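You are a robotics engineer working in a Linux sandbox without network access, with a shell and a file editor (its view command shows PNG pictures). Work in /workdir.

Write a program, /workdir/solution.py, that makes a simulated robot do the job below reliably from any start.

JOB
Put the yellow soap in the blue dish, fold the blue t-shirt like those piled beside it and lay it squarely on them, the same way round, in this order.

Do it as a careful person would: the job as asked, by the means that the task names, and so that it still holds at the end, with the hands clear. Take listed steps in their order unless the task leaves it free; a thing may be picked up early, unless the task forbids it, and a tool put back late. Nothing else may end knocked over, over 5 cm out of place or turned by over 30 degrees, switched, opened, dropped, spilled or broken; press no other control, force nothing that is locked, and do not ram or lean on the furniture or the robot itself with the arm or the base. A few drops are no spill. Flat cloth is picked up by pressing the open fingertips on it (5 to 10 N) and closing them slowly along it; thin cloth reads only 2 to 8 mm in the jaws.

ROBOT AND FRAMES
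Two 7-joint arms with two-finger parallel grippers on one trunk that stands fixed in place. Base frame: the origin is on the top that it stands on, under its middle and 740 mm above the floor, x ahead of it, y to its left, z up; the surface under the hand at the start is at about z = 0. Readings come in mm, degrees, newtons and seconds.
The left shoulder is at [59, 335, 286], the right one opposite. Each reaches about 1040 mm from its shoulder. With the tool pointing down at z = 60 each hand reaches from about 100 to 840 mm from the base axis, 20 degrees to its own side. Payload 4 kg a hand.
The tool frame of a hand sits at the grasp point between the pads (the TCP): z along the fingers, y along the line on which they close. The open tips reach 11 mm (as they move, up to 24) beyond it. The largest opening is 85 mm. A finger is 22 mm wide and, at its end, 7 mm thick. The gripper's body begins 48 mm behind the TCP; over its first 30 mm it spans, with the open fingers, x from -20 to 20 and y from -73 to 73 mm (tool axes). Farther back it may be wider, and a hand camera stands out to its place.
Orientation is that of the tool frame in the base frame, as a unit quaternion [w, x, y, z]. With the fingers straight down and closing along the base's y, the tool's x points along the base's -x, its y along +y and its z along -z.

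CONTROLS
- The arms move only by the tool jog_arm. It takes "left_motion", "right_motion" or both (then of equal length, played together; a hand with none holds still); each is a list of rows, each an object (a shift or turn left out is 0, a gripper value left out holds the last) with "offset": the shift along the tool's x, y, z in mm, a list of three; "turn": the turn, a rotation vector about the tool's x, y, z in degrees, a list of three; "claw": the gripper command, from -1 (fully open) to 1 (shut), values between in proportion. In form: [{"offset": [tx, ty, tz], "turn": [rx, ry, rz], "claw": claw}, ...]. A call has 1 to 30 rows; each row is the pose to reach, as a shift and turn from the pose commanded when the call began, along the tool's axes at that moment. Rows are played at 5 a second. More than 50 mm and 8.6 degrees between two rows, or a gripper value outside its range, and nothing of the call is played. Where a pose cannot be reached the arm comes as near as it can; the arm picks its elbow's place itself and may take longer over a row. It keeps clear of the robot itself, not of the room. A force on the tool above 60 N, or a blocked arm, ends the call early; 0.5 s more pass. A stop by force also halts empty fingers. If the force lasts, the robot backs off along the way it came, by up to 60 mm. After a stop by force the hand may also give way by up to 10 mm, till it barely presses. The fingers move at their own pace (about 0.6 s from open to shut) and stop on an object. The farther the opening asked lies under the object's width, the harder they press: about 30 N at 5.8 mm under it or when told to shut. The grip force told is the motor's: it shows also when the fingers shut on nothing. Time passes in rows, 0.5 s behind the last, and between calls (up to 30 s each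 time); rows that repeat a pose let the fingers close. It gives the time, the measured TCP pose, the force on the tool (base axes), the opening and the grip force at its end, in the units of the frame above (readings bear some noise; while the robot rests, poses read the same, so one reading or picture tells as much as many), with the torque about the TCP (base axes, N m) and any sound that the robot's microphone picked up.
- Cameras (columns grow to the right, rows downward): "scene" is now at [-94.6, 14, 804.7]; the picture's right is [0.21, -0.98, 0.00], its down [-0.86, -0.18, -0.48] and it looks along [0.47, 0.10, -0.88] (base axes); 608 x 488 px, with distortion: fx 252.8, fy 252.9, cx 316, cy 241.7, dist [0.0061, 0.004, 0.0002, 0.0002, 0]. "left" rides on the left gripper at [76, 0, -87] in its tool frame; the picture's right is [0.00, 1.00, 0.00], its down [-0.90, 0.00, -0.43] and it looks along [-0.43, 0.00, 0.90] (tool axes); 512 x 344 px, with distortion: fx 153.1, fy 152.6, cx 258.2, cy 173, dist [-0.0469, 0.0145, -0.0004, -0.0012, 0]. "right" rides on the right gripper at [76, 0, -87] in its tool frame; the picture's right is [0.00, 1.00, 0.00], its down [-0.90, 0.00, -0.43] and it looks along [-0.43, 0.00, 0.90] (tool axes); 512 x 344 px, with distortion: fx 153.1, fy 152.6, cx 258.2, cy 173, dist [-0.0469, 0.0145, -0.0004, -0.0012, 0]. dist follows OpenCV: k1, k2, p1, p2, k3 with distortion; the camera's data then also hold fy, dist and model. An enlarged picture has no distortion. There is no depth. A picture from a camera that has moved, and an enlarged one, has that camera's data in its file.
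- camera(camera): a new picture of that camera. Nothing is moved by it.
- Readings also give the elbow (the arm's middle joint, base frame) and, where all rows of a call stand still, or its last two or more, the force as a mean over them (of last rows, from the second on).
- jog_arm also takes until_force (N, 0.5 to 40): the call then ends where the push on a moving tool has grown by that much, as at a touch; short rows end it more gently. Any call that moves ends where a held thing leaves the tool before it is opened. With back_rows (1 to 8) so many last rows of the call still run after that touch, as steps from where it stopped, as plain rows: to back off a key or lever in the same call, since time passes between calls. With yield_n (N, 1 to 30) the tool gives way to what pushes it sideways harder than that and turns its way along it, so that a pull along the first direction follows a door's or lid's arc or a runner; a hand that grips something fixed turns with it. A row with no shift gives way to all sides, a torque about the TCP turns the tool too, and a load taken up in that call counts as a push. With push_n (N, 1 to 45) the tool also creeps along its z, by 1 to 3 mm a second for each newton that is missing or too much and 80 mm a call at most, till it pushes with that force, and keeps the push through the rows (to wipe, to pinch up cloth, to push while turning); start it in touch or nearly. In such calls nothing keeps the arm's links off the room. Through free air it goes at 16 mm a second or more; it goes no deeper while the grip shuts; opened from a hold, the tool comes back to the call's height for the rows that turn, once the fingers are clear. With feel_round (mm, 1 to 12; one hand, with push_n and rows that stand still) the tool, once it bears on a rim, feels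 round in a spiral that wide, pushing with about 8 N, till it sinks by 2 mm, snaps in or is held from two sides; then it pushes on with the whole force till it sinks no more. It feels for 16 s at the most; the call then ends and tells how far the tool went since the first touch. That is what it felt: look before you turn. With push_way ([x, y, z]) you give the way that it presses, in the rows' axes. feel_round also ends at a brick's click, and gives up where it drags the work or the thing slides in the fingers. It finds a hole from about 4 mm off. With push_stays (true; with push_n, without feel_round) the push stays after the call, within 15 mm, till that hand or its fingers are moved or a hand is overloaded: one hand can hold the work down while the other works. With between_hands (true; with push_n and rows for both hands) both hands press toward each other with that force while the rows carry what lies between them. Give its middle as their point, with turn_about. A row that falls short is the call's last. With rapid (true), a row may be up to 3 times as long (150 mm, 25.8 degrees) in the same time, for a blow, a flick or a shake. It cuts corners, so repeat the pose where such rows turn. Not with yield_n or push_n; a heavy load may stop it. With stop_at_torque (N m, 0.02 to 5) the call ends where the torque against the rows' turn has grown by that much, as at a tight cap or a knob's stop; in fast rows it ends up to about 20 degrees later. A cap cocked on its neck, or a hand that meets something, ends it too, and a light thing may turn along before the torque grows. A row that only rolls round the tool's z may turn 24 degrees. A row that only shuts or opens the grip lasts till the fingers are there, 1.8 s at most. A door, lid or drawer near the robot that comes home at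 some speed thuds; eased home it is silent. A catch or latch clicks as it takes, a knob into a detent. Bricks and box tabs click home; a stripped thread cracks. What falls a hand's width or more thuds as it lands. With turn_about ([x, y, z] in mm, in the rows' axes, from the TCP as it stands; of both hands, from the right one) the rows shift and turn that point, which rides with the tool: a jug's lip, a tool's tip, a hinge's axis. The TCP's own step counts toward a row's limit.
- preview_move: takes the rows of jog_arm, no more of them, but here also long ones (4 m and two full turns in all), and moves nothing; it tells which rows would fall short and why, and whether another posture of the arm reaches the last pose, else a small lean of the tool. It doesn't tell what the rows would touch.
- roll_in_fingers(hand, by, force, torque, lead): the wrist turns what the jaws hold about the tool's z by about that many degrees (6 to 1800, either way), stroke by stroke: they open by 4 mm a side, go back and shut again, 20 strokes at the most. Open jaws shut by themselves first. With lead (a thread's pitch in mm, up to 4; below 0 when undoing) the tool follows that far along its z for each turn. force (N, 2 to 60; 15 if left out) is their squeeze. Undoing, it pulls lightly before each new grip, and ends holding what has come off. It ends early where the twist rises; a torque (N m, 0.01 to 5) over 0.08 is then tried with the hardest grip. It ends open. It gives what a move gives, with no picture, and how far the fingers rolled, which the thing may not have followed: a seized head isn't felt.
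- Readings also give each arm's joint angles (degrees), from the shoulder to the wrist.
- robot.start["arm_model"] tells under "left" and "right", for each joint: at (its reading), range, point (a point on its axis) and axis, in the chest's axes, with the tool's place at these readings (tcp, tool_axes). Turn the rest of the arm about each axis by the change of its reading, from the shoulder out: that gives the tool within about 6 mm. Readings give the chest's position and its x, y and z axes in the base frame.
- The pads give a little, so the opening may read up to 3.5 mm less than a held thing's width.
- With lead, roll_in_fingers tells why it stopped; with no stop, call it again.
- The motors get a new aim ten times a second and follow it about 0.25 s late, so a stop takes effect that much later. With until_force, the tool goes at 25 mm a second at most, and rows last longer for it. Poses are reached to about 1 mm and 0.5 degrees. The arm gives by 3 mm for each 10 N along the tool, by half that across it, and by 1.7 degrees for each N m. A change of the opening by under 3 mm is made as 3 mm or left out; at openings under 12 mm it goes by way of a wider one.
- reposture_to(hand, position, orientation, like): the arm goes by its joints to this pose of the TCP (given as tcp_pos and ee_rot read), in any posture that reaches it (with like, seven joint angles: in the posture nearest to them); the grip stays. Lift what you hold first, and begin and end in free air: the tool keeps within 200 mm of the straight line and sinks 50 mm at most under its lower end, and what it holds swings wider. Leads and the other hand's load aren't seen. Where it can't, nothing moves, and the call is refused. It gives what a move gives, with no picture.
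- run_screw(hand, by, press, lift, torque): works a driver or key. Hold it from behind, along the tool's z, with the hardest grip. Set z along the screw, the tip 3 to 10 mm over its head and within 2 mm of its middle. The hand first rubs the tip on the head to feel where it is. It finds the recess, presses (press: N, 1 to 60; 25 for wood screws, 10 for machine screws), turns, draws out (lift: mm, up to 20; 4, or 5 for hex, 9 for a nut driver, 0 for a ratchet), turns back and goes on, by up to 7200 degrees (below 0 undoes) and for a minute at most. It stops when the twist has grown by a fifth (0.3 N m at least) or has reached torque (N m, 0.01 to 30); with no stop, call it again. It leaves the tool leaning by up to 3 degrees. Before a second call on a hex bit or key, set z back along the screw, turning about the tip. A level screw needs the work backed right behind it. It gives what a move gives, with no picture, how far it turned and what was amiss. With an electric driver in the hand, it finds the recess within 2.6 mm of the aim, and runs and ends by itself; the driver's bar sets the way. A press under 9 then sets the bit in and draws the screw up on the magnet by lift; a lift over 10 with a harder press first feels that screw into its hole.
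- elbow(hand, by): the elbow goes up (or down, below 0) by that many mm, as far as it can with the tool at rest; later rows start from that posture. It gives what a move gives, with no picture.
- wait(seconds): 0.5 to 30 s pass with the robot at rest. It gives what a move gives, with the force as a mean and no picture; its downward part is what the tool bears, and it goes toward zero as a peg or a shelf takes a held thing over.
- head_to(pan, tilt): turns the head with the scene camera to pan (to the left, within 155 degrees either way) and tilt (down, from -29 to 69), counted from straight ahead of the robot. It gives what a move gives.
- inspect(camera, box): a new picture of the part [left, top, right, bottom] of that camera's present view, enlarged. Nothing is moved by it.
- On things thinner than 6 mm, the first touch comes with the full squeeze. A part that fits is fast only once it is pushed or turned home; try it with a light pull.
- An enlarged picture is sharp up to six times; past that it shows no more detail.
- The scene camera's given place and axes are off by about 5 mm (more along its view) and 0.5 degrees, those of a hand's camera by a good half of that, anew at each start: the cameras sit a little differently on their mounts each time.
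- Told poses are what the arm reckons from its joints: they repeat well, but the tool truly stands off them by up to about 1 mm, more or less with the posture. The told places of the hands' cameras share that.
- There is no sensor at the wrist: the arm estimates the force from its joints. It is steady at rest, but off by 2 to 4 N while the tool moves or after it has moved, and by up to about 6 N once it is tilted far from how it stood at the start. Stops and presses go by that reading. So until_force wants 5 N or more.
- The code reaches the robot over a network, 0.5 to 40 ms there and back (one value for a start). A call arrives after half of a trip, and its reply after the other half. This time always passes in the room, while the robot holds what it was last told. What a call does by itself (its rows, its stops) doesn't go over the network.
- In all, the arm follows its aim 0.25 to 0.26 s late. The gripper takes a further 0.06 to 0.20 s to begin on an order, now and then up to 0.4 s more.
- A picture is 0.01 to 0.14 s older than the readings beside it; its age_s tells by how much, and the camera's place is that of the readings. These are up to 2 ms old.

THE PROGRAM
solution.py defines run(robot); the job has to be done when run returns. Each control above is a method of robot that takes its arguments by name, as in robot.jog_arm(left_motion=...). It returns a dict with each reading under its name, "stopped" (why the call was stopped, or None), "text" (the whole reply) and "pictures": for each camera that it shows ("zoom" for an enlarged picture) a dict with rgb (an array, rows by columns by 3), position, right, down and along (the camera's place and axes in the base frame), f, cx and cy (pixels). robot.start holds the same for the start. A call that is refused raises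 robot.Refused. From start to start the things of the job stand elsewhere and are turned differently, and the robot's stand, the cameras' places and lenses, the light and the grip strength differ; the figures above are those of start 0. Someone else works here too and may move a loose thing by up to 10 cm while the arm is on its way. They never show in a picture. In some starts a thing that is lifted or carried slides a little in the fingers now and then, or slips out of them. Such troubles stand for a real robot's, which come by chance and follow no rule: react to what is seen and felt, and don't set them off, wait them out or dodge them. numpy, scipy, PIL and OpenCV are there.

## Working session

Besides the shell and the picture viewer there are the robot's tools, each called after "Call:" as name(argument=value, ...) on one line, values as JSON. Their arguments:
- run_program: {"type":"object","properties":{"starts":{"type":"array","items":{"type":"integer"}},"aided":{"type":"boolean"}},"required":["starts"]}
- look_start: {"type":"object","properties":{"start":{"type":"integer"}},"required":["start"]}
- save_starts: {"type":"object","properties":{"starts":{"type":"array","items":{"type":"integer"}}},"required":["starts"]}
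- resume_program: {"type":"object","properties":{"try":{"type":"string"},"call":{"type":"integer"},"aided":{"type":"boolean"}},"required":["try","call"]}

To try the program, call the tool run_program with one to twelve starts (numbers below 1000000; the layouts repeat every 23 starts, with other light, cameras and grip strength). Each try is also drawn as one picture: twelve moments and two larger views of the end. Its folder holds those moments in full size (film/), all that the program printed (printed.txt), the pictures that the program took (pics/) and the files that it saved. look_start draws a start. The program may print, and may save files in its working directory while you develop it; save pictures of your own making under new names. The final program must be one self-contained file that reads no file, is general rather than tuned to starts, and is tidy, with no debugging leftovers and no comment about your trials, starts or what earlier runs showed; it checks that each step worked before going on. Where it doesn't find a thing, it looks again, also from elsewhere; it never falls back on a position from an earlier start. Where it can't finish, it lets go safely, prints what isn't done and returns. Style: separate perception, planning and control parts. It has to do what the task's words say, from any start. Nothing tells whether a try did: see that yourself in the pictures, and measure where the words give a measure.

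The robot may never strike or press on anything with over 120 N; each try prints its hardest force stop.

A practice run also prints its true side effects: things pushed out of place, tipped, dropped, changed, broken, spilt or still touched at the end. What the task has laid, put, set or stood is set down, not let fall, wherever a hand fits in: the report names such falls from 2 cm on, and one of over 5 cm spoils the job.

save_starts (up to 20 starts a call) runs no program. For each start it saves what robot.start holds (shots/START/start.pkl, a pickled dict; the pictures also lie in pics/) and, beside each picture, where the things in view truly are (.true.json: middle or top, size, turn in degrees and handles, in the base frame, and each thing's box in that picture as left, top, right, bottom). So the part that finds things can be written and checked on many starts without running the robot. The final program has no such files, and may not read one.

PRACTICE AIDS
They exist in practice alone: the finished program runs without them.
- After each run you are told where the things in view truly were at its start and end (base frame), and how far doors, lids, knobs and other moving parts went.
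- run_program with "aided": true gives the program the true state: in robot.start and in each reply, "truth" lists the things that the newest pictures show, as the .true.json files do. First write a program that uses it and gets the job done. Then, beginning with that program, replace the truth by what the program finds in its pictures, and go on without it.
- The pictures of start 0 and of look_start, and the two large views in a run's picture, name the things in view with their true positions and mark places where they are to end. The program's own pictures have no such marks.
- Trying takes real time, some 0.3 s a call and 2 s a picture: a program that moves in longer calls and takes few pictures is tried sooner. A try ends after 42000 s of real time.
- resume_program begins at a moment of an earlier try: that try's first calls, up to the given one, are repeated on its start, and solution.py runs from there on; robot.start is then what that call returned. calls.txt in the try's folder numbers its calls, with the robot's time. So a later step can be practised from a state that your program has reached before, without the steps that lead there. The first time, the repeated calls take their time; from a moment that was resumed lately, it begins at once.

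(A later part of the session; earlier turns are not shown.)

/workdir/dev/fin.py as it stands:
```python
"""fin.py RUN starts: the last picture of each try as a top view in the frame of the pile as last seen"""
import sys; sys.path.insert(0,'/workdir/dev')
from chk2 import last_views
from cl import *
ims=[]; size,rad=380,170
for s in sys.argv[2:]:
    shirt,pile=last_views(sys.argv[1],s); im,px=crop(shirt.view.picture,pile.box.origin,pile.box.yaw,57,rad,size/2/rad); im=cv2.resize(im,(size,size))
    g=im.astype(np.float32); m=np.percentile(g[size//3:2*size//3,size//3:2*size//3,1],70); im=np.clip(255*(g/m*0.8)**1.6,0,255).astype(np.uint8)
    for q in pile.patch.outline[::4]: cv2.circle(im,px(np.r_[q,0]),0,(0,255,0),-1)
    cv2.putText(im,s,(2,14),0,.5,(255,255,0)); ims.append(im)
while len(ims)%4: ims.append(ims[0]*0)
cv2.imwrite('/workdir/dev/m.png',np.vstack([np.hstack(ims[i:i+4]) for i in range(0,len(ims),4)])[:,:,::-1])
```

Call:
run_program(starts=[236,237,238,239,240,241,242,243,244,245,246,247])

```text
start 236: the program ran to its end; ended at 359 s after 123 calls; force stops 0; side effects: none; picture: runs/041_start236/film.png
truly, at the start (base frame, mm): yellow soap middle [500.0, 337.0, 15.0], turned 95.0 degrees; stain soap dish top [495.0, 570.0, 4.0], turned 90.0 degrees; blue t-shirt middle [301.0, 69.0, 2.0], its own corners (two of the hem, then the upper outer ends) [[547.0, 270.0, 2.0], [573.0, -94.0, 3.0], [194.0, -213.0, 3.0], [155.0, 334.0, 3.0]], the middle of its top edge [78.0, 54.0, 2.0], 100% lying open; blue dish middle [495.0, 570.0, 11.0], turned 90.0 degrees; folded red t-shirt middle [268.0, 514.0, 31.0], turned 75.0 degrees; folded white t-shirt middle [272.0, 524.0, 10.0], turned 72.0 degrees
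truly, at the end (base frame, mm): yellow soap middle [496.0, 570.0, 19.0], turned -180.0 degrees; stain soap dish top [495.0, 570.0, 4.0], turned 90.0 degrees; blue t-shirt middle [279.0, 517.0, 56.0], its own corners (two of the hem, then the upper outer ends) [[157.0, 499.0, 50.0], [189.0, 578.0, 48.0], [243.0, 468.0, 59.0], [244.0, 584.0, 59.0]], the middle of its top edge [162.0, 567.0, 43.0], 26% lying open; folded red t-shirt middle [268.0, 514.0, 31.0], turned 75.0 degrees; folded white t-shirt middle [272.0, 524.0, 10.0], turned 72.0 degrees; blue dish middle [495.0, 570.0, 11.0], turned 90.0 degrees

start 237: the program ran to its end; ended at 364 s after 122 calls; force stops 0; side effects: none; picture: runs/041_start237/film.png
truly, at the start (base frame, mm): yellow soap middle [416.0, 295.0, 15.0], turned 83.0 degrees; stain soap dish top [495.0, 470.0, 4.0], turned 90.0 degrees; blue t-shirt middle [301.0, -31.0, 2.0], its own corners (two of the hem, then the upper outer ends) [[547.0, 170.0, 2.0], [573.0, -194.0, 3.0], [194.0, -313.0, 3.0], [155.0, 234.0, 3.0]], the middle of its top edge [78.0, -46.0, 2.0], 100% lying open; blue dish middle [495.0, 470.0, 11.0], turned 90.0 degrees; folded red t-shirt middle [263.0, 469.0, 31.0], turned 83.0 degrees; folded white t-shirt middle [266.0, 483.0, 10.0], turned 81.0 degrees
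truly, at the end (base frame, mm): yellow soap middle [494.0, 470.0, 19.0], turned -180.0 degrees; stain soap dish top [495.0, 470.0, 4.0], turned 90.0 degrees; blue t-shirt middle [274.0, 473.0, 58.0], its own corners (two of the hem, then the upper outer ends) [[164.0, 431.0, 46.0], [200.0, 508.0, 48.0], [227.0, 428.0, 57.0], [217.0, 526.0, 69.0]], the middle of its top edge [145.0, 506.0, 42.0], 27% lying open; folded red t-shirt middle [263.0, 469.0, 31.0], turned 83.0 degrees; blue dish middle [495.0, 470.0, 11.0], turned 90.0 degrees; folded white t-shirt middle [266.0, 483.0, 10.0], turned 81.0 degrees

start 238: the program ran to its end; ended at 347 s after 120 calls; force stops 0; side effects: none; picture: runs/041_start238/film.png
truly, at the start (base frame, mm): yellow soap middle [450.0, 337.0, 15.0], turned 118.0 degrees; stain soap dish top [495.0, 570.0, 4.0], turned 90.0 degrees; blue t-shirt middle [301.0, 69.0, 2.0], its own corners (two of the hem, then the upper outer ends) [[547.0, 270.0, 2.0], [573.0, -94.0, 3.0], [194.0, -213.0, 3.0], [155.0, 334.0, 3.0]], the middle of its top edge [78.0, 54.0, 2.0], 100% lying open; folded red t-shirt middle [261.0, 531.0, 31.0], turned 104.0 degrees; folded white t-shirt middle [258.0, 533.0, 10.0], turned 101.0 degrees; blue dish middle [495.0, 570.0, 11.0], turned 90.0 degrees
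truly, at the end (base frame, mm): yellow soap middle [496.0, 567.0, 19.0], turned -179.0 degrees; stain soap dish top [495.0, 570.0, 4.0], turned 90.0 degrees; blue t-shirt middle [271.0, 531.0, 56.0], its own corners (two of the hem, then the upper outer ends) [[184.0, 436.0, 45.0], [178.0, 552.0, 45.0], [232.0, 476.0, 70.0], [211.0, 541.0, 55.0]], the middle of its top edge [137.0, 514.0, 40.0], 28% lying open; folded red t-shirt middle [261.0, 532.0, 31.0], turned 104.0 degrees; folded white t-shirt middle [258.0, 533.0, 10.0], turned 101.0 degrees; blue dish middle [495.0, 570.0, 11.0], turned 90.0 degrees

start 239: the program ran to its end; ended at 360 s after 122 calls; force stops 0; side effects: none; picture: runs/041_start239/film.png
truly, at the start (base frame, mm): yellow soap middle [403.0, 355.0, 15.0], turned 93.0 degrees; stain soap dish top [495.0, 570.0, 4.0], turned 90.0 degrees; blue t-shirt middle [301.0, 69.0, 2.0], its own corners (two of the hem, then the upper outer ends) [[547.0, 270.0, 2.0], [573.0, -94.0, 3.0], [194.0, -213.0, 3.0], [155.0, 334.0, 3.0]], the middle of its top edge [78.0, 54.0, 2.0], 100% lying open; blue dish middle [495.0, 570.0, 11.0], turned 90.0 degrees; folded red t-shirt middle [249.0, 512.0, 31.0], turned 86.0 degrees; folded white t-shirt middle [251.0, 524.0, 10.0], turned 84.0 degrees
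truly, at the end (base frame, mm): yellow soap middle [494.0, 567.0, 19.0], turned -178.0 degrees; stain soap dish top [495.0, 570.0, 4.0], turned 90.0 degrees; blue t-shirt middle [249.0, 514.0, 57.0], its own corners (two of the hem, then the upper outer ends) [[138.0, 491.0, 50.0], [161.0, 549.0, 49.0], [200.0, 446.0, 66.0], [195.0, 581.0, 63.0]], the middle of its top edge [125.0, 531.0, 35.0], 24% lying open; folded red t-shirt middle [249.0, 512.0, 31.0], turned 86.0 degrees; folded white t-shirt middle [251.0, 524.0, 10.0], turned 84.0 degrees; blue dish middle [495.0, 570.0, 11.0], turned 90.0 degrees

start 240: the program ran to its end; ended at 359 s after 121 calls; force stops 0; side effects: none; picture: runs/041_start240/film.png
truly, at the start (base frame, mm): yellow soap middle [436.0, 415.0, 15.0], turned 83.0 degrees; stain soap dish top [495.0, 570.0, 4.0], turned 90.0 degrees; blue t-shirt middle [301.0, 69.0, 2.0], its own corners (two of the hem, then the upper outer ends) [[547.0, 269.0, 2.0], [573.0, -94.0, 3.0], [193.0, -213.0, 3.0], [155.0, 334.0, 3.0]], the middle of its top edge [78.0, 54.0, 2.0], 100% lying open; blue dish middle [495.0, 570.0, 11.0], turned 90.0 degrees; folded red t-shirt middle [210.0, 531.0, 31.0], turned 91.0 degrees; folded white t-shirt middle [212.0, 539.0, 10.0], turned 88.0 degrees
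truly, at the end (base frame, mm): yellow soap middle [494.0, 570.0, 19.0], turned -180.0 degrees; stain soap dish top [495.0, 570.0, 4.0], turned 90.0 degrees; blue t-shirt middle [209.0, 528.0, 56.0], its own corners (two of the hem, then the upper outer ends) [[103.0, 450.0, 52.0], [125.0, 561.0, 47.0], [170.0, 480.0, 63.0], [152.0, 565.0, 62.0]], the middle of its top edge [84.0, 532.0, 34.0], 27% lying open; blue dish middle [495.0, 570.0, 11.0], turned 90.0 degrees; folded red t-shirt middle [210.0, 531.0, 31.0], turned 91.0 degrees; folded white t-shirt middle [212.0, 539.0, 10.0], turned 88.0 degrees

start 241: the program ran to its end; ended at 355 s after 121 calls; force stops 0; side effects: none; picture: runs/041_start241/film.png
truly, at the start (base frame, mm): yellow soap middle [480.0, 402.0, 15.0], turned 113.0 degrees; stain soap dish top [495.0, 570.0, 4.0], turned 90.0 degrees; blue t-shirt middle [301.0, 69.0, 2.0], its own corners (two of the hem, then the upper outer ends) [[547.0, 269.0, 2.0], [573.0, -94.0, 3.0], [193.0, -213.0, 3.0], [155.0, 334.0, 3.0]], the middle of its top edge [78.0, 54.0, 2.0], 100% lying open; blue dish middle [495.0, 570.0, 11.0], turned 90.0 degrees; folded red t-shirt middle [252.0, 528.0, 31.0], turned 95.0 degrees; folded white t-shirt middle [250.0, 533.0, 10.0], turned 92.0 degrees
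truly, at the end (base frame, mm): yellow soap middle [495.0, 568.0, 19.0], turned 180.0 degrees; stain soap dish top [494.0, 570.0, 4.0], turned 90.0 degrees; blue t-shirt middle [267.0, 527.0, 56.0], its own corners (two of the hem, then the upper outer ends) [[151.0, 449.0, 52.0], [167.0, 572.0, 48.0], [228.0, 483.0, 69.0], [216.0, 572.0, 52.0]], the middle of its top edge [146.0, 520.0, 43.0], 27% lying open; folded red t-shirt middle [252.0, 528.0, 31.0], turned 95.0 degrees; folded white t-shirt middle [250.0, 533.0, 10.0], turned 92.0 degrees; blue dish middle [494.0, 570.0, 11.0], turned 90.0 degrees

start 242: the program ran to its end; ended at 355 s after 121 calls; force stops 0; side effects: none; picture: runs/041_start242/film.png
truly, at the start (base frame, mm): yellow soap middle [507.0, 430.0, 15.0], turned 118.0 degrees; stain soap dish top [495.0, 570.0, 4.0], turned 90.0 degrees; blue t-shirt middle [301.0, 69.0, 2.0], its own corners (two of the hem, then the upper outer ends) [[547.0, 270.0, 2.0], [573.0, -94.0, 3.0], [194.0, -213.0, 3.0], [155.0, 334.0, 3.0]], the middle of its top edge [78.0, 54.0, 2.0], 100% lying open; blue dish middle [495.0, 570.0, 11.0], turned 90.0 degrees; folded red t-shirt middle [243.0, 542.0, 31.0], turned 67.0 degrees; folded white t-shirt middle [248.0, 545.0, 10.0], turned 65.0 degrees
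truly, at the end (base frame, mm): yellow soap middle [492.0, 571.0, 19.0], turned 180.0 degrees; stain soap dish top [493.0, 570.0, 4.0], turned 90.0 degrees; blue t-shirt middle [243.0, 532.0, 54.0], its own corners (two of the hem, then the upper outer ends) [[108.0, 504.0, 45.0], [161.0, 631.0, 51.0], [194.0, 496.0, 60.0], [204.0, 584.0, 48.0]], the middle of its top edge [126.0, 574.0, 41.0], 28% lying open; folded red t-shirt middle [243.0, 542.0, 31.0], turned 67.0 degrees; blue dish middle [493.0, 570.0, 11.0], turned 90.0 degrees; folded white t-shirt middle [248.0, 545.0, 10.0], turned 65.0 degrees

start 243: the program ran to its end; ended at 347 s after 122 calls; force stops 0; side effects: none; picture: runs/041_start243/film.png
truly, at the start (base frame, mm): yellow soap middle [497.0, 340.0, 15.0], turned 123.0 degrees; stain soap dish top [495.0, 570.0, 4.0], turned 90.0 degrees; blue t-shirt middle [301.0, 69.0, 2.0], its own corners (two of the hem, then the upper outer ends) [[547.0, 270.0, 2.0], [573.0, -94.0, 3.0], [194.0, -213.0, 3.0], [155.0, 334.0, 3.0]], the middle of its top edge [78.0, 54.0, 2.0], 100% lying open; blue dish middle [495.0, 570.0, 11.0], turned 90.0 degrees; folded red t-shirt middle [252.0, 561.0, 31.0], turned 60.0 degrees; folded white t-shirt middle [258.0, 563.0, 10.0], turned 57.0 degrees
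truly, at the end (base frame, mm): yellow soap middle [495.0, 569.0, 19.0], turned -180.0 degrees; stain soap dish top [495.0, 570.0, 4.0], turned 90.0 degrees; blue t-shirt middle [258.0, 559.0, 55.0], its own corners (two of the hem, then the upper outer ends) [[138.0, 577.0, 47.0], [195.0, 631.0, 51.0], [191.0, 538.0, 56.0], [247.0, 634.0, 61.0]], the middle of its top edge [148.0, 632.0, 37.0], 27% lying open; folded red t-shirt middle [252.0, 561.0, 31.0], turned 60.0 degrees; blue dish middle [495.0, 570.0, 11.0], turned 90.0 degrees; folded white t-shirt middle [258.0, 562.0, 10.0], turned 57.0 degrees

start 244: the program ran to its end; ended at 386 s after 138 calls; force stops 0; side effects: none; picture: runs/041_start244/film.png
truly, at the start (base frame, mm): yellow soap middle [470.0, 434.0, 15.0], turned 75.0 degrees; stain soap dish top [495.0, 570.0, 4.0], turned 90.0 degrees; blue t-shirt middle [301.0, 69.0, 2.0], its own corners (two of the hem, then the upper outer ends) [[547.0, 270.0, 2.0], [573.0, -94.0, 3.0], [194.0, -213.0, 3.0], [155.0, 334.0, 3.0]], the middle of its top edge [78.0, 54.0, 2.0], 100% lying open; blue dish middle [495.0, 570.0, 11.0], turned 90.0 degrees; folded red t-shirt middle [219.0, 522.0, 31.0], turned 105.0 degrees; folded white t-shirt middle [217.0, 524.0, 10.0], turned 102.0 degrees
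truly, at the end (base frame, mm): yellow soap middle [497.0, 568.0, 19.0], turned -180.0 degrees; stain soap dish top [496.0, 570.0, 4.0], turned 90.0 degrees; blue t-shirt middle [223.0, 522.0, 56.0], its own corners (two of the hem, then the upper outer ends) [[134.0, 443.0, 54.0], [123.0, 548.0, 45.0], [193.0, 459.0, 63.0], [162.0, 554.0, 60.0]], the middle of its top edge [100.0, 494.0, 39.0], 27% lying open; folded red t-shirt middle [219.0, 522.0, 31.0], turned 105.0 degrees; blue dish middle [496.0, 570.0, 11.0], turned 90.0 degrees; folded white t-shirt middle [217.0, 524.0, 10.0], turned 102.0 degrees

start 245: the program ran to its end; ended at 341 s after 122 calls; force stops 0; side effects: none; picture: runs/041_start245/film.png
truly, at the start (base frame, mm): yellow soap middle [362.0, 315.0, 15.0], turned 124.0 degrees; stain soap dish top [495.0, 570.0, 4.0], turned 90.0 degrees; blue t-shirt middle [301.0, 69.0, 2.0], its own corners (two of the hem, then the upper outer ends) [[547.0, 269.0, 2.0], [573.0, -94.0, 3.0], [193.0, -213.0, 3.0], [155.0, 334.0, 3.0]], the middle of its top edge [78.0, 54.0, 2.0], 100% lying open; blue dish middle [495.0, 570.0, 11.0], turned 90.0 degrees; folded red t-shirt middle [268.0, 560.0, 31.0], turned 70.0 degrees; folded white t-shirt middle [272.0, 565.0, 10.0], turned 67.0 degrees
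truly, at the end (base frame, mm): yellow soap middle [497.0, 568.0, 19.0], turned -180.0 degrees; stain soap dish top [496.0, 570.0, 4.0], turned 90.0 degrees; blue t-shirt middle [277.0, 558.0, 54.0], its own corners (two of the hem, then the upper outer ends) [[148.0, 548.0, 47.0], [202.0, 627.0, 48.0], [231.0, 529.0, 61.0], [251.0, 626.0, 53.0]], the middle of its top edge [157.0, 613.0, 41.0], 27% lying open; folded red t-shirt middle [268.0, 560.0, 31.0], turned 70.0 degrees; blue dish middle [496.0, 570.0, 11.0], turned 90.0 degrees; folded white t-shirt middle [272.0, 565.0, 10.0], turned 67.0 degrees

start 246: the program ran to its end; ended at 359 s after 123 calls; force stops 0; side effects: none; picture: runs/041_start246/film.png
truly, at the start (base frame, mm): yellow soap middle [478.0, 393.0, 15.0], turned 86.0 degrees; stain soap dish top [495.0, 570.0, 4.0], turned 90.0 degrees; blue t-shirt middle [301.0, 69.0, 2.0], its own corners (two of the hem, then the upper outer ends) [[547.0, 270.0, 2.0], [573.0, -94.0, 3.0], [194.0, -213.0, 3.0], [155.0, 334.0, 3.0]], the middle of its top edge [78.0, 54.0, 2.0], 100% lying open; folded red t-shirt middle [227.0, 518.0, 31.0], turned 84.0 degrees; blue dish middle [495.0, 570.0, 11.0], turned 90.0 degrees; folded white t-shirt middle [230.0, 531.0, 10.0], turned 81.0 degrees
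truly, at the end (base frame, mm): yellow soap middle [495.0, 566.0, 19.0], turned -180.0 degrees; stain soap dish top [495.0, 570.0, 4.0], turned 90.0 degrees; blue t-shirt middle [226.0, 515.0, 56.0], its own corners (two of the hem, then the upper outer ends) [[123.0, 497.0, 49.0], [133.0, 572.0, 48.0], [173.0, 470.0, 67.0], [183.0, 571.0, 55.0]], the middle of its top edge [103.0, 526.0, 35.0], 26% lying open; folded red t-shirt middle [227.0, 518.0, 31.0], turned 84.0 degrees; blue dish middle [495.0, 570.0, 11.0], turned 90.0 degrees; folded white t-shirt middle [230.0, 531.0, 10.0], turned 81.0 degrees

start 247: the program ran to its end; ended at 358 s after 122 calls; force stops 0; side effects: none; picture: runs/041_start247/film.png
truly, at the start (base frame, mm): yellow soap middle [522.0, 422.0, 15.0], turned 103.0 degrees; stain soap dish top [495.0, 570.0, 4.0], turned 90.0 degrees; blue t-shirt middle [301.0, 69.0, 2.0], its own corners (two of the hem, then the upper outer ends) [[547.0, 270.0, 2.0], [573.0, -94.0, 3.0], [194.0, -213.0, 3.0], [155.0, 334.0, 3.0]], the middle of its top edge [78.0, 54.0, 2.0], 100% lying open; blue dish middle [495.0, 570.0, 11.0], turned 90.0 degrees; folded red t-shirt middle [246.0, 552.0, 31.0], turned 113.0 degrees; folded white t-shirt middle [244.0, 558.0, 10.0], turned 111.0 degrees
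truly, at the end (base frame, mm): yellow soap middle [496.0, 568.0, 19.0], turned 180.0 degrees; stain soap dish top [495.0, 570.0, 4.0], turned 90.0 degrees; blue t-shirt middle [252.0, 551.0, 55.0], its own corners (two of the hem, then the upper outer ends) [[185.0, 434.0, 43.0], [147.0, 541.0, 48.0], [235.0, 500.0, 64.0], [191.0, 567.0, 52.0]], the middle of its top edge [131.0, 503.0, 37.0], 28% lying open; folded red t-shirt middle [246.0, 552.0, 31.0], turned 113.0 degrees; blue dish middle [495.0, 570.0, 11.0], turned 90.0 degrees; folded white t-shirt middle [244.0, 558.0, 10.0], turned 111.0 degrees
Not done: laying the t-shirt squarely on the pile (a part of it sticks out).
```

```bash
cd /workdir; S="236 237 238 239 240 241 242 243 244 245 246 247"; python dev/chk2.py 041 $S; python dev/fin.py 041 $S; cp dev/m.png dev/final_041.png
```

```text
236 pile [236, 211] low [-5, 13] high [8, 3] size [12, -10] fit [234, 194] [2, -13] yaw -3 stick 4 None
237 pile [236, 213] low [-10, 9] high [4, -1] size [14, -10] fit [238, 197] [6, -12] yaw -1 stick 4 None
238 pile [239, 219] low [-9, -3] high [12, 1] size [21, 3] fit [249, 210] [13, -3] yaw -1 stick 8 None
239 pile [228, 208] low [-11, 8] high [1, -5] size [12, -14] fit [229, 181] [4, -23] yaw -2 stick 8 None
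240 pile [236, 216] low [-15, -9] high [7, 1] size [22, 10] fit [247, 216] [12, 3] yaw 2 stick 5 None
241 pile [240, 221] low [-2, -7] high [16, 0] size [18, 8] fit [244, 215] [7, -1] yaw 0 stick 10 None
242 pile [236, 213] low [-15, -19] high [4, -6] size [18, 14] fit [238, 209] [5, 0] yaw 9 stick 14 None
243 pile [239, 216] low [-14, 3] high [10, -3] size [24, -6] fit [250, 199] [16, -12] yaw 0 stick 7 None
244 pile [235, 213] low [-7, -2] high [1, 0] size [8, 2] fit [234, 206] [2, -3] yaw 0 stick 5 None
245 pile [240, 215] low [-8, 3] high [7, -2] size [15, -5] fit [244, 202] [8, -9] yaw -1 stick 6 None
246 pile [235, 213] low [-8, 1] high [-3, -5] size [5, -6] fit [230, 193] [-2, -15] yaw 2 stick 7 None
247 pile [239, 216] low [-10, -14] high [1, -7] size [12, 8] fit [237, 205] [3, -6] yaw 2 stick 15 a part of it sticks out
```

View /workdir/dev/final_041.png

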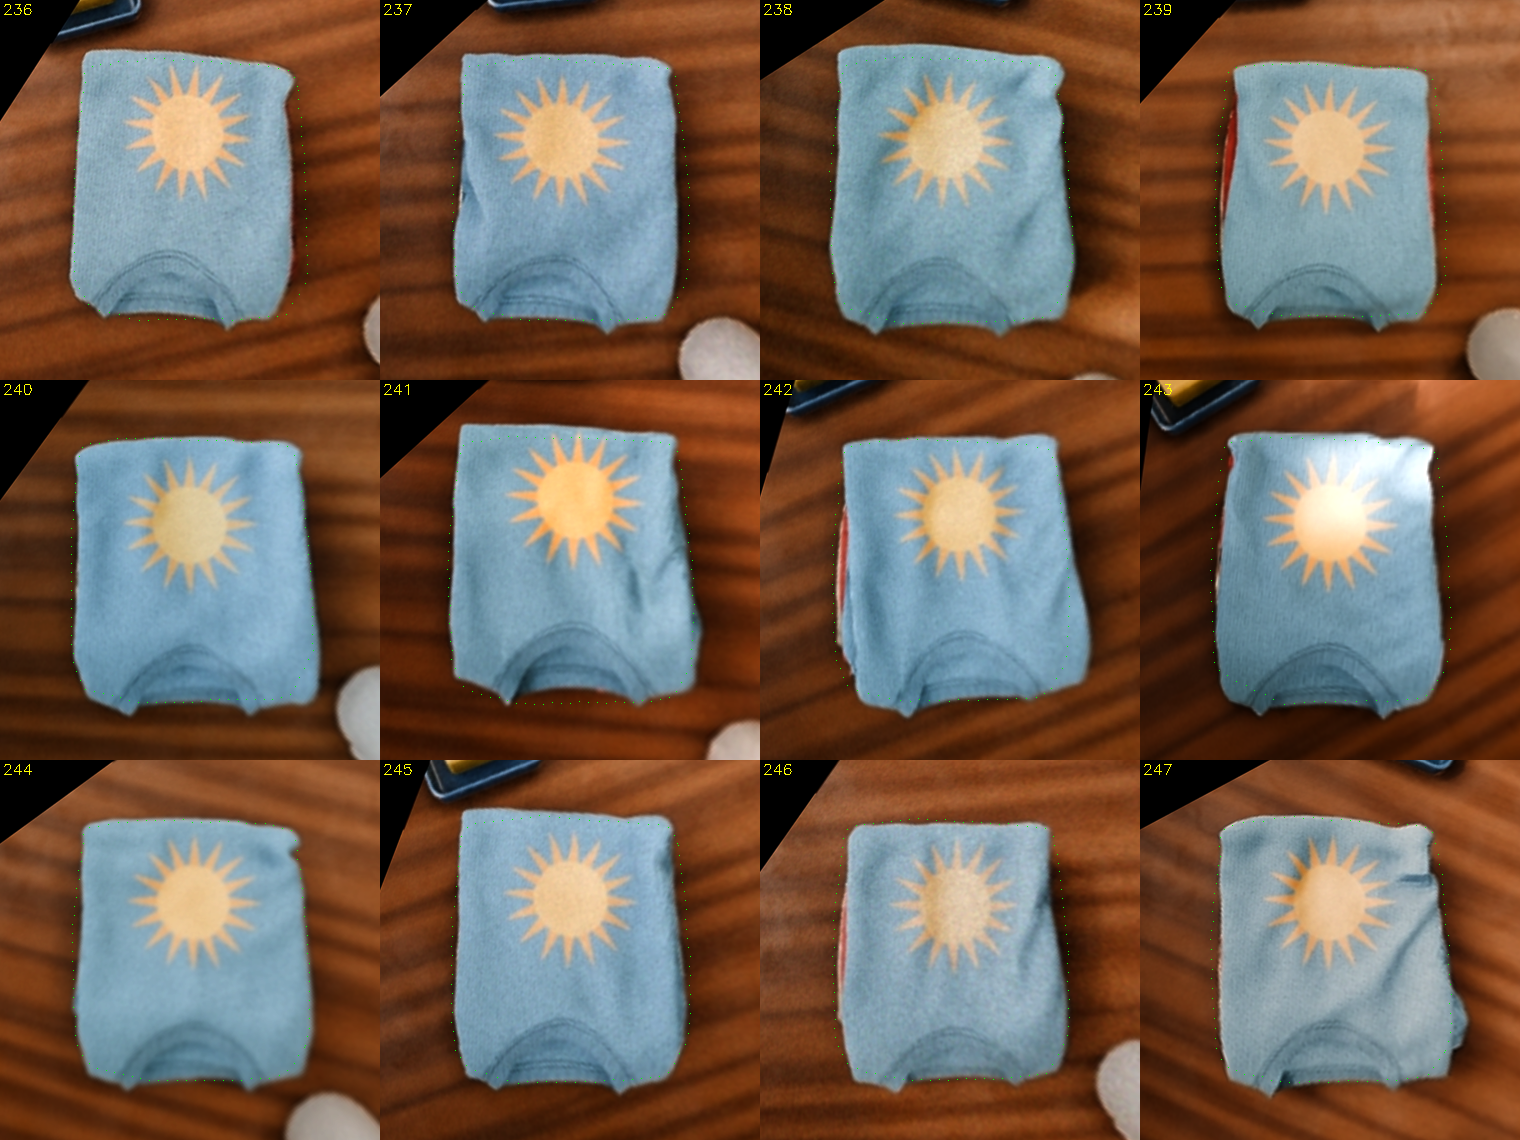

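```bash
cd /workdir; cat dev/reg.py; echo ------; cat dev/reg2.py; echo -----; cat dev/prof.py; echo -----; cat dev/cl.py; ls runs/041_start247 runs/041_start247/pics runs/041_start247/film; tail -25 runs/041_start247/calls.txt | cut -c1-200; python -c "import mujoco" 
```

```text
"""reg.py RUN...: table of the aided lays, and regressions"""
import sys, glob, pickle, re
sys.path.insert(0,'/workdir/dev')
from cl import *
exec(open('/workdir/src/c_arms.py').read()+open('/workdir/src/d_plans.py').read())
st=pickle.load(open('/workdir/shots/0/start.pkl','rb')); arms={h:Arm(st,h) for h in HANDS}
rows=[]
for run in sys.argv[1:]:
  for d in sorted(glob.glob(f'/workdir/runs/{run}_start*')):
    fs=sorted(glob.glob(d+'/cloth*.pkl'),key=lambda f:int(f.split('cloth')[-1][:-4]))
    D=[pickle.load(open(f,'rb')) for f in fs]; k=[i for i,x in enumerate(D) if x['height']>40]
    if not k or k[0]!=5: continue
    R=dict(run=int(run),start=int(d.split('start')[-1]),margin=36.)
    if int(run)>=40: R['margin']=float(re.search(r'VARIANT (\S+)',open(d+'/log.txt').read())[1])
    pi=D[5]['truth']['folded red t-shirt']; P=Box(flat(pi['centre']),pi['yaw']-90,233,210,41); R['yaw']=P.yaw
    for j,n in ((2,'S'),(4,'T'),(5,'P')):
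        t=D[j]['truth']['blue t-shirt']; patch=cloth_patch(TopView(D[j]['picture'],D[j]['balls'],D[j]['height']))
        F=P if j==5 else fit_box(patch,3) if j==2 else fit_packet(patch,0); O=F.local(np.array(t['own_corners'])); ne=F.local(np.array(t['neck']))
        s=-1 if j<4 else 1; o=F.local(patch.outline)
        def sides(u):
            m=np.abs(o[:,0]-u)<12; return np.array([o[m&(o[:,1]>0),1].mean(),o[m&(o[:,1]<0),1].mean()])
        R.update({'hem'+n:s*O[:2,1].mean(),'neck'+n:s*ne[1],'gap'+n:abs(O[0,1]-O[1,1]),'rel'+n:s*(O[:2,1].mean()-ne[1])})
        if j==4: R['wT']=np.ptp(sides(-80)); R['wTc']=np.ptp(sides(60))
        if j==5:
            b=fit_packet(patch,P.yaw); R.update(stick=b.outside(patch.outline[b.local(patch.outline)[:,0]>-b.length/2]).max(),skew=b.yaw-P.yaw,wc=np.ptp(sides(-60)),wf=np.ptp(sides(80)),mid=sides(-60).mean(),top=t['top_z'],necku=ne[0])
            R['flare']=R['wc']-R['wf']; R['off']=ne[1]-R['mid']
    p=reaching_pose(arms,'right',P.point(-130,R['margin']-97,276),P,28,0).rotation.apply(UP); R['pitch']=math.degrees(math.atan2(-p@P.along,-p[2]))
    rows.append(R)
X={k:np.array([r[k] for r in rows]) for k in rows[0]}; pickle.dump(X,open('/tmp/reg.pkl','wb'))
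keys='start margin yaw pitch wT wf wc flare gapT gapP relT relP neckP off skew stick top necku'.split(); print(*[f'{k:>6}' for k in keys])
for r in sorted(rows,key=lambda r:(r['run'],r['margin'])):
    if r['run']>=40: print(*[f'{r[k]:6.0f}' for k in keys])
for mg in np.unique(X['margin']): m=X['margin']==mg; print(*[f'{X[k][m].mean():6.0f}' for k in keys],'n',m.sum())
def fit(y,*xs):
    A=np.c_[np.ones(len(rows)),np.array([X[x]-X[x].mean() for x in xs]).T]; c,*_=np.linalg.lstsq(A,X[y],rcond=None); e=X[y]-A@c; sd=e.std(ddof=A.shape[1]); se=sd*np.sqrt(np.diag(np.linalg.inv(A.T@A)))
    print(y,f'{c[0]:.1f} sd {X[y].std():.1f}->{sd:.1f}',*[f'{x} {a:.2f}±{b:.2f}' for x,a,b in zip(xs,c[1:],se[1:])])
for y in ('relP','neckP','hemP','off','skew'): fit(y,'neckT','hemT','pitch','margin')
for y in ('gapP','flare','wc','wf','top','stick'): fit(y,'wT','margin','pitch')
------
"""reg2.py: pinch readings against the offset between the layers"""
import re, pickle, numpy as np
X=pickle.load(open('/tmp/reg.pkl','rb')); A=[]
pat=r'L\[(.*?)\] F\[(.*?)\] w=(\S+) g=(\S+) R\[(.*?)\] F\[(.*?)\] w=(\S+) g=(\S+)'
for run,s in zip(X['run'],X['start']):
    L=[l for l in open(f'/workdir/runs/{run:03d}_start{s}/log.txt') if re.search(pat,l)]; k=max(i for i,l in enumerate(L) if 'push_n' in l); row=[]
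    for l in (L[k-1],L[k],L[k+1],L[k+2]):
        g=re.search(pat,l).groups(); row.append([*eval(g[0]),*eval(g[1]),float(g[2]),float(g[3]),*eval(g[4]),*eval(g[5]),float(g[6]),float(g[7])])
    A.append(row)
A=np.array(A); Y={}
for n,j in (('pinch',1),('lift',2),('end',3)): Y.update({f'wL{n}':A[:,j,6],f'wR{n}':A[:,j,14],f'dw{n}':A[:,j,6]-A[:,j,14]})
Y.update(zL=A[:,1,2],zR=A[:,1,10],dz=A[:,1,2]-A[:,1,10],fzL=A[:,1,5],fzR=A[:,1,13],fxL=A[:,1,3],fxR=A[:,1,11],fyL=A[:,2,4],fyR=A[:,2,12],gL=A[:,1,7],gR=A[:,1,15],
         mvL=A[:,1,0]-A[:,0,0],mvR=A[:,1,8]-A[:,0,8],myR=A[:,1,9]-A[:,0,9],pyaw=np.degrees(np.arctan2(A[:,0,8]-A[:,0,0],A[:,0,1]-A[:,0,9])))
print(*[f'{k} {v.mean():.1f}±{v.std():.1f}' for k,v in Y.items()],sep=' | ')
def resid(y,*xs):
    M=np.c_[np.ones(len(A)),np.array([X[x] for x in xs]).T]; return X[y]-M@np.linalg.lstsq(M,X[y],rcond=None)[0]
for n,y in (('rel',resid('relP','neckT','hemT')),('neck',resid('neckP','neckT')),('hem',resid('hemP','hemT')),('gap',resid('gapP','wT','margin')),('flare',X['flare']),('stick',X['stick']),('necku',X['necku'])):
    print(n,f'{y.std():.1f}',*[f'{k}:{c:.2f}' for k,v in {**Y,**{k:X[k] for k in ('yaw','pitch','wT','wTc','gapT','neckS','hemS','necku','run')}}.items() if abs(c:=np.corrcoef(y,v)[0,1])>0.24])
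print('neck/hem residuals',np.corrcoef(resid('neckP','neckT'),resid('hemP','hemT'))[0,1])
-----
"""prof.py RUNS: width profile on the table and on the pile"""
import sys, glob, pickle, re
sys.path.insert(0,'/workdir/dev')
from cl import *
r=lambda x: np.round(x).astype(int).tolist()
def sides(box,o,u,du=18):
    L=box.local(o); m=np.abs(L[:,0]-u)<du
    if m.sum()<4: return np.array([np.nan,np.nan])
    v=L[m,1]; return np.array([np.percentile(v[v<0],20),np.percentile(v[v>0],80)])
def rows(run):
    for d in sorted(glob.glob(f'/workdir/runs/{run}_start*'),key=lambda d:int(d.split('start')[-1])):
        fs=sorted(glob.glob(d+'/cloth*.pkl'),key=lambda f:int(f.split('cloth')[-1][:-4]))
        if len(fs)<6: continue
        S,H,A,B=(pickle.load(open(f,'rb')) for f in (fs[-4],fs[-3],fs[-2],fs[-1]))
        pi=B['truth']['folded red t-shirt']; P=Frame(flat(pi['centre']),pi['yaw']-90)
        try:
            st,a,b=(find_cloth(TopView(X['picture'],X['balls'],X['height'])) for X in (S,A,B))
            ps=fit_box(st.patch,0); pa=fit_packet(a.patch,0); pb=fit_packet(b.patch,P.yaw)
        except Exception as e: print(d,e); continue
        ts,ta,tb=(X['truth']['blue t-shirt'] for X in (S,A,B))
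        o=pb.local(b.patch.outline); body=o[o[:,0]>-pb.length/2]; log=open(d+'/log.txt').read()
        g=re.findall(r'w=([\d.]+) g=([\d.]+).* w=([\d.]+) g=([\d.]+).*push_n',log)
        yield dict(s=int(d.split('start')[-1]),run=run,yaw=P.yaw,pa=pa,pb=pb,P=P,grip=np.array(g[-1],float),
            ws=np.array([sides(ps,st.patch.outline,u) for u in (-190,0,200)]),
            wa=np.array([sides(pa,a.patch.outline,u) for u in (-85,0,70)]),wb=np.array([sides(pb,b.patch.outline,u) for u in (85,0,-70)]),
            oa=pa.local(np.array(ta['own_corners'])),na=pa.local(np.array(ta['neck'])),ob=pb.local(np.array(tb['own_corners'])),nb=pb.local(np.array(tb['neck'])),np_=P.local(np.array(tb['neck'])),
            stick=np.array([-body[:,1].min()-pb.width/2, body[:,1].max()-pb.width/2]),top=tb['top_z'],off=P.local(pb.origin),
            ext=P.extents(b.patch.outline),fill=b.patch.area/np.prod([b.patch.box().length,b.patch.box().width]),tag=(re.findall(r'VARIANT (.*)',log) or [''])[0])
W=lambda w: w[:,1]-w[:,0]
def show(q):
    print(q['run'],'%3d'%q['s'],'yaw%4d'%q['yaw'],'strip',r(W(q['ws'])),'table',r(W(q['wa'])),'slv',r(q['oa'][2:,1]),'| pile',r(W(q['wb'])),'R',r(-q['wb'][2,0]+q['wb'][0,0]),'L',r(q['wb'][2,1]-q['wb'][0,1]),'slv',r(q['ob'][2:,1]),'hem',r(q['ob'][:2,1]),'st',r(q['stick']),'n',r([q['nb'][1],q['np_'][1]]),'off',r(q['off']),'len',r(q['pb'].length),'fill %.2f'%q['fill'],'z',round(q['top']),'g',r(q['grip'][1]),q['tag'])
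if __name__=='__main__':
  for run in sys.argv[1:]:
    R=list(rows(run))
    for q in R: show(q)
    print(' mean strip',r(np.mean([W(q['ws']) for q in R],0)),'table',r(np.mean([W(q['wa']) for q in R],0)),'pile',r(np.mean([W(q['wb']) for q in R],0)),r(np.std([W(q['wb']) for q in R],0)))
-----
"""cl.py RUN cols scale which(1-based, or -1 last) starts... : top views of the cloth sightings"""
import sys, pickle, glob, os
sys.path.insert(0,'/workdir/dev')
exec(open('/workdir/src/a_geometry.py').read()+open('/workdir/src/b_perception.py').read()+open('/workdir/dev/extra.py').read())
from ortho import project
def crop(p,c,yaw,z,r,s):
    F=Frame(flat(c),yaw); U,W=np.meshgrid(np.arange(r,-r,-1/s),np.arange(r,-r,-1/s),indexing='ij')
    uv=np.nan_to_num(project(p,F.origin+U[...,None]*F.along+W[...,None]*F.across+z*UP),nan=-9).astype(np.float32)
    im=cv2.remap(p['rgb'],uv[...,0],uv[...,1],cv2.INTER_CUBIC)
    return im,lambda P:tuple(int(round((r-a)*s)) for a in F.local(P)[::-1])
if __name__=='__main__':
    run,cols,size,r=sys.argv[1],int(sys.argv[2]),int(sys.argv[3]),float(sys.argv[4]); ims=[]
    for s in sys.argv[6:]:
        fs=sorted(glob.glob(f'/workdir/runs/{run}_start{s}/cloth*.pkl'),key=lambda f:int(f.split('cloth')[-1][:-4]))
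        for k in map(int,sys.argv[5].split(',')):
            if not fs or k>len(fs): continue
            D=pickle.load(open(fs[k-1 if k>0 else k],'rb')); pi=D['truth']['folded red t-shirt']; c=D['box'][0]; yaw=0
            on=np.linalg.norm(c[:2]-pi['centre'][:2])<120
            if on: c,yaw=pi['centre'],pi['yaw']-90
            im,px=crop(D['picture'],c,yaw,D['height'],r,size/2/r); im=cv2.resize(im,(size,size))
            g=im.astype(np.float32); m=np.percentile(g[size//3:2*size//3,size//3:2*size//3,1],70); im=np.clip(255*(g/m*0.8)**1.6,0,255).astype(np.uint8)
            if on:
                for q in Box(flat(c),yaw,244,215).corners(): cv2.drawMarker(im,px(q),(0,255,0),cv2.MARKER_CROSS,9)
            t=D['truth']['blue t-shirt']
            cv2.putText(im,f"{s}:{k} z{t.get('top_z','')}",(2,12),0,.45,(255,255,0)); ims.append(im)
    while len(ims)%cols: ims.append(ims[0]*0)
    cv2.imwrite('/workdir/dev/m.png',np.vstack([np.hstack(ims[i:i+cols]) for i in range(0,len(ims),cols)])[:,:,::-1])
runs/041_start247:
calls.txt
film
film.png
pics
printed.txt
solution.py

runs/041_start247/film:
00_0s.png
01_21s.png
02_56s.png
03_75s.png
04_94s.png
05_124s.png
06_152s.png
07_193s.png
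08_210s.png
09_249s.png
10_309s.png
11_358s.png

runs/041_start247/pics:
000_left.json
000_left.png
000_right.json
000_right.png
000_scene.json
000_scene.png
009_left.json
009_left.png
014_left.json
014_left.png
025_left.json
025_left.png
032_left.json
032_left.png
036_left.json
036_left.png
038_left.json
038_left.png
041_left.json
041_left.png
048_left.json
048_left.png
055_left.json
055_left.png
059_left.json
059_left.png
077_left.json
077_left.png
095_left.json
095_left.png
103_scene.json
103_scene.png
106_scene.json
106_scene.png
115_left.json
115_left.png
130_left.json
130_left.png
134_left.json
134_left.png
154_left.json
154_left.png
98 268.6 s reposture_to
99 272.1 s jog_arm
100 273.6 s reposture_to
101 273.7 s camera
102 279.0 s jog_arm
103 285.5 s reposture_to
104 285.5 s camera
105 293.7 s jog_arm
106 299.3 s reposture_to
107 305.3 s jog_arm
108 309.2 s reposture_to
109 310.9 s jog_arm
110 314.5 s jog_arm
111 315.3 s jog_arm
112 320.9 s jog_arm
113 326.4 s jog_arm
114 329.0 s jog_arm
115 334.6 s jog_arm
116 339.5 s jog_arm
117 342.1 s reposture_to
118 345.6 s jog_arm
119 351.8 s reposture_to
120 351.8 s camera
121 354.7 s jog_arm
122 357.5 s reposture_to
```

```bash
cd /workdir; cat dev/o_v5.py | head -30; python dev/prof.py 019 029 040 2>&1 | cut -c1-260
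```

```text
V = {}
_carry = Rig.carry
def carry(self, paths):
    n = len(paths['left'])
    def part(a, b): _carry(self, {h: p[a:b] for h, p in paths.items()})
    if n != 20: return _carry(self, paths)
    for k, (a, b) in enumerate(((0, 12), (12, 20))):
        part(a, b); sample(self, f'l{k:02d}', V['job'].pile)
Rig.carry = carry
_init = Job.__init__
def init(self, robot): _init(self, robot); V['job'] = self
Job.__init__ = init
TABLE = {0: 'A', 1: 'B', 2: 'A', 3: 'B', 6: 'A', 8: 'B', 9: 'A', 10: 'B', 11: 'A', 13: 'B', 14: 'A', 19: 'B'}
_run = run
def run(robot):
    k = which(robot); v = TABLE.get(k, 'A')
    globals().update(dict(A=dict(CREASE_ALLOWANCE=1.0, HEM_TAPER=10.0), B=dict(CREASE_ALLOWANCE=3.0, HEM_TAPER=17.0))[v])
    log(k, v)
    try: _run(Spy(robot))
    except Exception: log(traceback.format_exc())
019   0 yaw   5 strip [195, 195, 188] table [202, 202, 195] slv [-36, 73] | pile [207, 202, 206] R -4 L 2 slv [-39, 60] hem [-34, 37] st [7, 2] n [-11, -6] off [3, 3] len 250 fill 0.88 z 82 g 13 
019   1 yaw   8 strip [193, 198, 189] table [196, 197, 190] slv [-57, 62] | pile [197, 207, 211] R 5 L 9 slv [-43, 49] hem [-57, 35] st [4, 4] n [-8, 3] off [10, 9] len 240 fill 0.88 z 84 g 19 
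019   2 yaw -14 strip [198, 200, 195] table [201, 199, 192] slv [-48, 64] | pile [201, 214, 222] R 10 L 11 slv [-40, 57] hem [-54, 70] st [5, 6] n [-2, -14] off [4, -7] len 241 fill 0.89 z 84 g 12 
019   3 yaw -22 strip [197, 202, 196] table [202, 203, 197] slv [-37, 62] | pile [198, 209, 202] R 3 L 2 slv [-25, 61] hem [-47, 47] st [2, 11] n [-21, -35] off [0, -8] len 242 fill 0.87 z 82 g 17 
019   6 yaw -15 strip [198, 201, 198] table [201, 197, 190] slv [-57, 53] | pile [206, 214, 218] R 8 L 4 slv [-53, 37] hem [-50, 47] st [4, 3] n [3, 10] off [14, 3] len 247 fill 0.90 z 85 g 27 
019   8 yaw  14 strip [197, 198, 196] table [206, 206, 206] slv [-46, 50] | pile [207, 220, 218] R 7 L 4 slv [-38, 38] hem [-68, 41] st [2, 7] n [-18, -20] off [10, -2] len 253 fill 0.88 z 80 g 10 
019   9 yaw  -4 strip [200, 202, 200] table [205, 208, 197] slv [-29, 52] | pile [206, 215, 216] R 7 L 3 slv [-29, 36] hem [-76, 33] st [4, 3] n [1, 10] off [6, 2] len 251 fill 0.90 z 82 g 22 
019  10 yaw   1 strip [205, 208, 200] table [212, 207, 203] slv [-20, 55] | pile [216, 229, 242] R 16 L 11 slv [-16, 13] hem [-98, 50] st [8, 5] n [-5, 9] off [8, 9] len 256 fill 0.88 z 83 g 15 
019  11 yaw   5 strip [202, 205, 198] table [208, 207, 206] slv [-57, 55] | pile [209, 219, 208] R 2 L -3 slv [-39, 35] hem [-46, 56] st [4, 13] n [-6, -11] off [11, -3] len 252 fill 0.87 z 86 g 24 
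019  13 yaw -30 strip [195, 199, 191] table [198, 196, 190] slv [-30, 62] | pile [194, 213, 217] R 12 L 10 slv [-32, 46] hem [-73, 60] st [5, 4] n [2, 11] off [1, -4] len 244 fill 0.90 z 83 g 35 
019  14 yaw  15 strip [199, 202, 201] table [201, 200, 197] slv [-55, 72] | pile [197, 209, 216] R 12 L 7 slv [-49, 31] hem [-71, 37] st [6, 3] n [-7, 5] off [7, 4] len 244 fill 0.89 z 83 g 17 
019  19 yaw  15 strip [208, 207, 198] table [209, 206, 207] slv [-33, 56] | pile [205, 213, 209] R 0 L 5 slv [-22, 48] hem [-43, 67] st [4, 13] n [-12, -28] off [8, -9] len 252 fill 0.87 z 83 g 12 
 mean strip [199, 201, 196] table [204, 202, 198] pile [204, 214, 215] [6, 7, 10]
029  36 yaw -30 strip [206, 207, 201] table [206, 206, 202] slv [-55, 54] | pile [210, 226, 232] R 12 L 10 slv [-30, 23] hem [-66, 69] st [6, 5] n [2, -7] off [4, -8] len 244 fill 0.88 z 81 g 12 16.0
029  63 yaw  23 strip [198, 199, 198] table [201, 202, 195] slv [-53, 65] | pile [201, 219, 216] R 10 L 5 slv [-44, 50] hem [-74, 33] st [10, 2] n [8, 2] off [6, -5] len 248 fill 0.90 z 87 g 16 16.0
029  65 yaw  15 strip [195, 196, 189] table [197, 195, 191] slv [-54, 75] | pile [199, 208, 214] R 9 L 5 slv [-31, 56] hem [-48, 37] st [7, 3] n [-24, -25] off [5, -2] len 246 fill 0.88 z 86 g 13 16.0
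029  69 yaw   5 strip [182, 189, 190] table [194, 189, 188] slv [-46, 64] | pile [188, 203, 210] R 12 L 10 slv [-46, 56] hem [-73, 53] st [5, 5] n [6, 16] off [1, 3] len 236 fill 0.89 z 82 g 22 16.0
029  73 yaw  -8 strip [193, 196, 193] table [194, 192, 194] slv [-64, 59] | pile [199, 208, 215] R 11 L 5 slv [-43, 47] hem [-62, 39] st [6, 3] n [-10, -5] off [2, 2] len 242 fill 0.89 z 79 g 16 16.0
029  74 yaw  32 strip [199, 192, 191] table [196, 195, 197] slv [-52, 55] | pile [196, 205, 213] R 6 L 11 slv [-44, 40] hem [-35, 60] st [5, 4] n [1, 0] off [9, -1] len 243 fill 0.90 z 85 g 16 16.0
029  97 yaw  32 strip [193, 196, 194] table [194, 196, 189] slv [-60, 64] | pile [200, 212, 215] R 11 L 3 slv [-49, 42] hem [-58, 42] st [9, 1] n [3, 15] off [-4, 2] len 233 fill 0.89 z 81 g 17 28.0
029 106 yaw  15 strip [196, 198, 194] table [198, 196, 191] slv [-49, 59] | pile [203, 207, 212] R 11 L -1 slv [-41, 53] hem [-50, 42] st [7, 3] n [-3, 1] off [4, -2] len 243 fill 0.89 z 83 g 22 28.0
029 109 yaw  23 strip [200, 198, 191] table [198, 194, 187] slv [-46, 58] | pile [198, 209, 214] R 12 L 4 slv [-37, 39] hem [-52, 50] st [6, 2] n [-6, -10] off [1, -3] len 234 fill 0.90 z 82 g 14 28.0
029 120 yaw  32 strip [186, 193, 188] table [200, 200, 194] slv [-57, 73] | pile [197, 198, 196] R -2 L 1 slv [-50, 51] hem [-46, 40] st [4, 2] n [-8, -15] off [2, -4] len 236 fill 0.91 z 83 g 14 16.0
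029 132 yaw  23 strip [192, 196, 194] table [195, 198, 194] slv [-56, 67] | pile [193, 211, 219] R 18 L 8 slv [-51, 43] hem [-79, 52] st [10, 3] n [1, 16] off [3, 4] len 237 fill 0.88 z 79 g 11 28.0
029 143 yaw  32 strip [185, 186, 182] table [190, 190, 185] slv [-45, 55] | pile [182, 186, 203] R 11 L 9 slv [-40, 45] hem [-32, 39] st [7, 7] n [-9, -7] off [10, -4] len 223 fill 0.86 z 89 g 16 28.0
 mean strip [194, 195, 192] table [197, 196, 192] pile [197, 208, 213] [7, 9, 8]
040   0 yaw   4 strip [194, 200, 197] table [201, 197, 191] slv [-56, 69] | pile [197, 206, 216] R 16 L 4 slv [-54, 44] hem [-59, 50] st [9, 2] n [3, 6] off [-2, 1] len 239 fill 0.88 z 82 g 13 56.0 36.0
040   2 yaw -14 strip [195, 196, 191] table [200, 196, 190] slv [-48, 61] | pile [190, 199, 207] R 8 L 9 slv [-47, 57] hem [-44, 40] st [4, 5] n [2, 9] off [5, 5] len 239 fill 0.89 z 81 g 27 56.0 36.0
040   8 yaw  14 strip [183, 187, 190] table [192, 191, 191] slv [-76, 67] | pile [185, 194, 207] R 16 L 5 slv [-72, 60] hem [-60, 46] st [12, 2] n [1, 14] off [0, 6] len 245 fill 0.87 z 75 g 22 47.0 28.0
040  10 yaw   1 strip [189, 194, 196] table [193, 194, 189] slv [-59, 61] | pile [192, 203, 214] R 14 L 8 slv [-51, 47] hem [-47, 38] st [10, 4] n [7, 23] off [3, 2] len 251 fill 0.88 z 82 g 30 47.0 28.0
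040  12 yaw -23 strip [186, 192, 190] table [198, 199, 193] slv [-61, 73] | pile [204, 213, 225] R 13 L 8 slv [-47, 48] hem [-73, 62] st [10, 5] n [5, 7] off [2, 0] len 251 fill 0.88 z 77 g 14 24.0 28.0
040  16 yaw  -6 strip [204, 200, 194] table [197, 200, 194] slv [-39, 64] | pile [193, 215, 220] R 14 L 13 slv [-38, 45] hem [-44, 70] st [4, 6] n [-10, -21] off [9, -6] len 240 fill 0.89 z 79 g 16 56.0 36.0
040  36 yaw -30 strip [204, 207, 204] table [209, 210, 202] slv [-46, 63] | pile [205, 218, 227] R 13 L 9 slv [-37, 37] hem [-74, 53] st [8, 4] n [1, -1] off [-1, -1] len 246 fill 0.88 z 79 g 18 47.0 28.0
040  63 yaw  23 strip [190, 192, 192] table [189, 188, 187] slv [-71, 65] | pile [193, 216, 228] R 30 L 6 slv [-49, 37] hem [-84, 51] st [14, 4] n [11, 22] off [0, -3] len 239 fill 0.86 z 76 g 19 24.0 28.0
040  65 yaw  15 strip [188, 184, 180] table [188, 184, 182] slv [-41, 85] | pile [182, 191, 192] R 7 L 3 slv [-43, 78] hem [-39, 22] st [3, 2] n [0, 7] off [1, 4] len 242 fill 0.90 z 80 g 15 56.0 36.0
040  69 yaw   5 strip [185, 187, 187] table [190, 187, 187] slv [-47, 71] | pile [188, 200, 205] R 11 L 6 slv [-44, 51] hem [-61, 53] st [8, 2] n [1, 5] off [5, 3] len 232 fill 0.88 z 82 g 27 24.0 28.0
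040  73 yaw  -8 strip [197, 197, 193] table [199, 196, 192] slv [-49, 61] | pile [201, 203, 209] R 5 L 3 slv [-46, 40] hem [-59, 44] st [6, 3] n [-3, 0] off [4, 2] len 247 fill 0.88 z 77 g 19 47.0 28.0
040  74 yaw  32 strip [194, 197, 196] table [195, 197, 193] slv [-51, 54] | pile [188, 208, 215] R 23 L 5 slv [-42, 49] hem [-64, 40] st [15, 2] n [3, 9] off [5, -1] len 245 fill 0.87 z 82 g 19 47.0 28.0
 mean strip [192, 194, 192] table [196, 195, 191] pile [193, 205, 214] [7, 8, 10]
```

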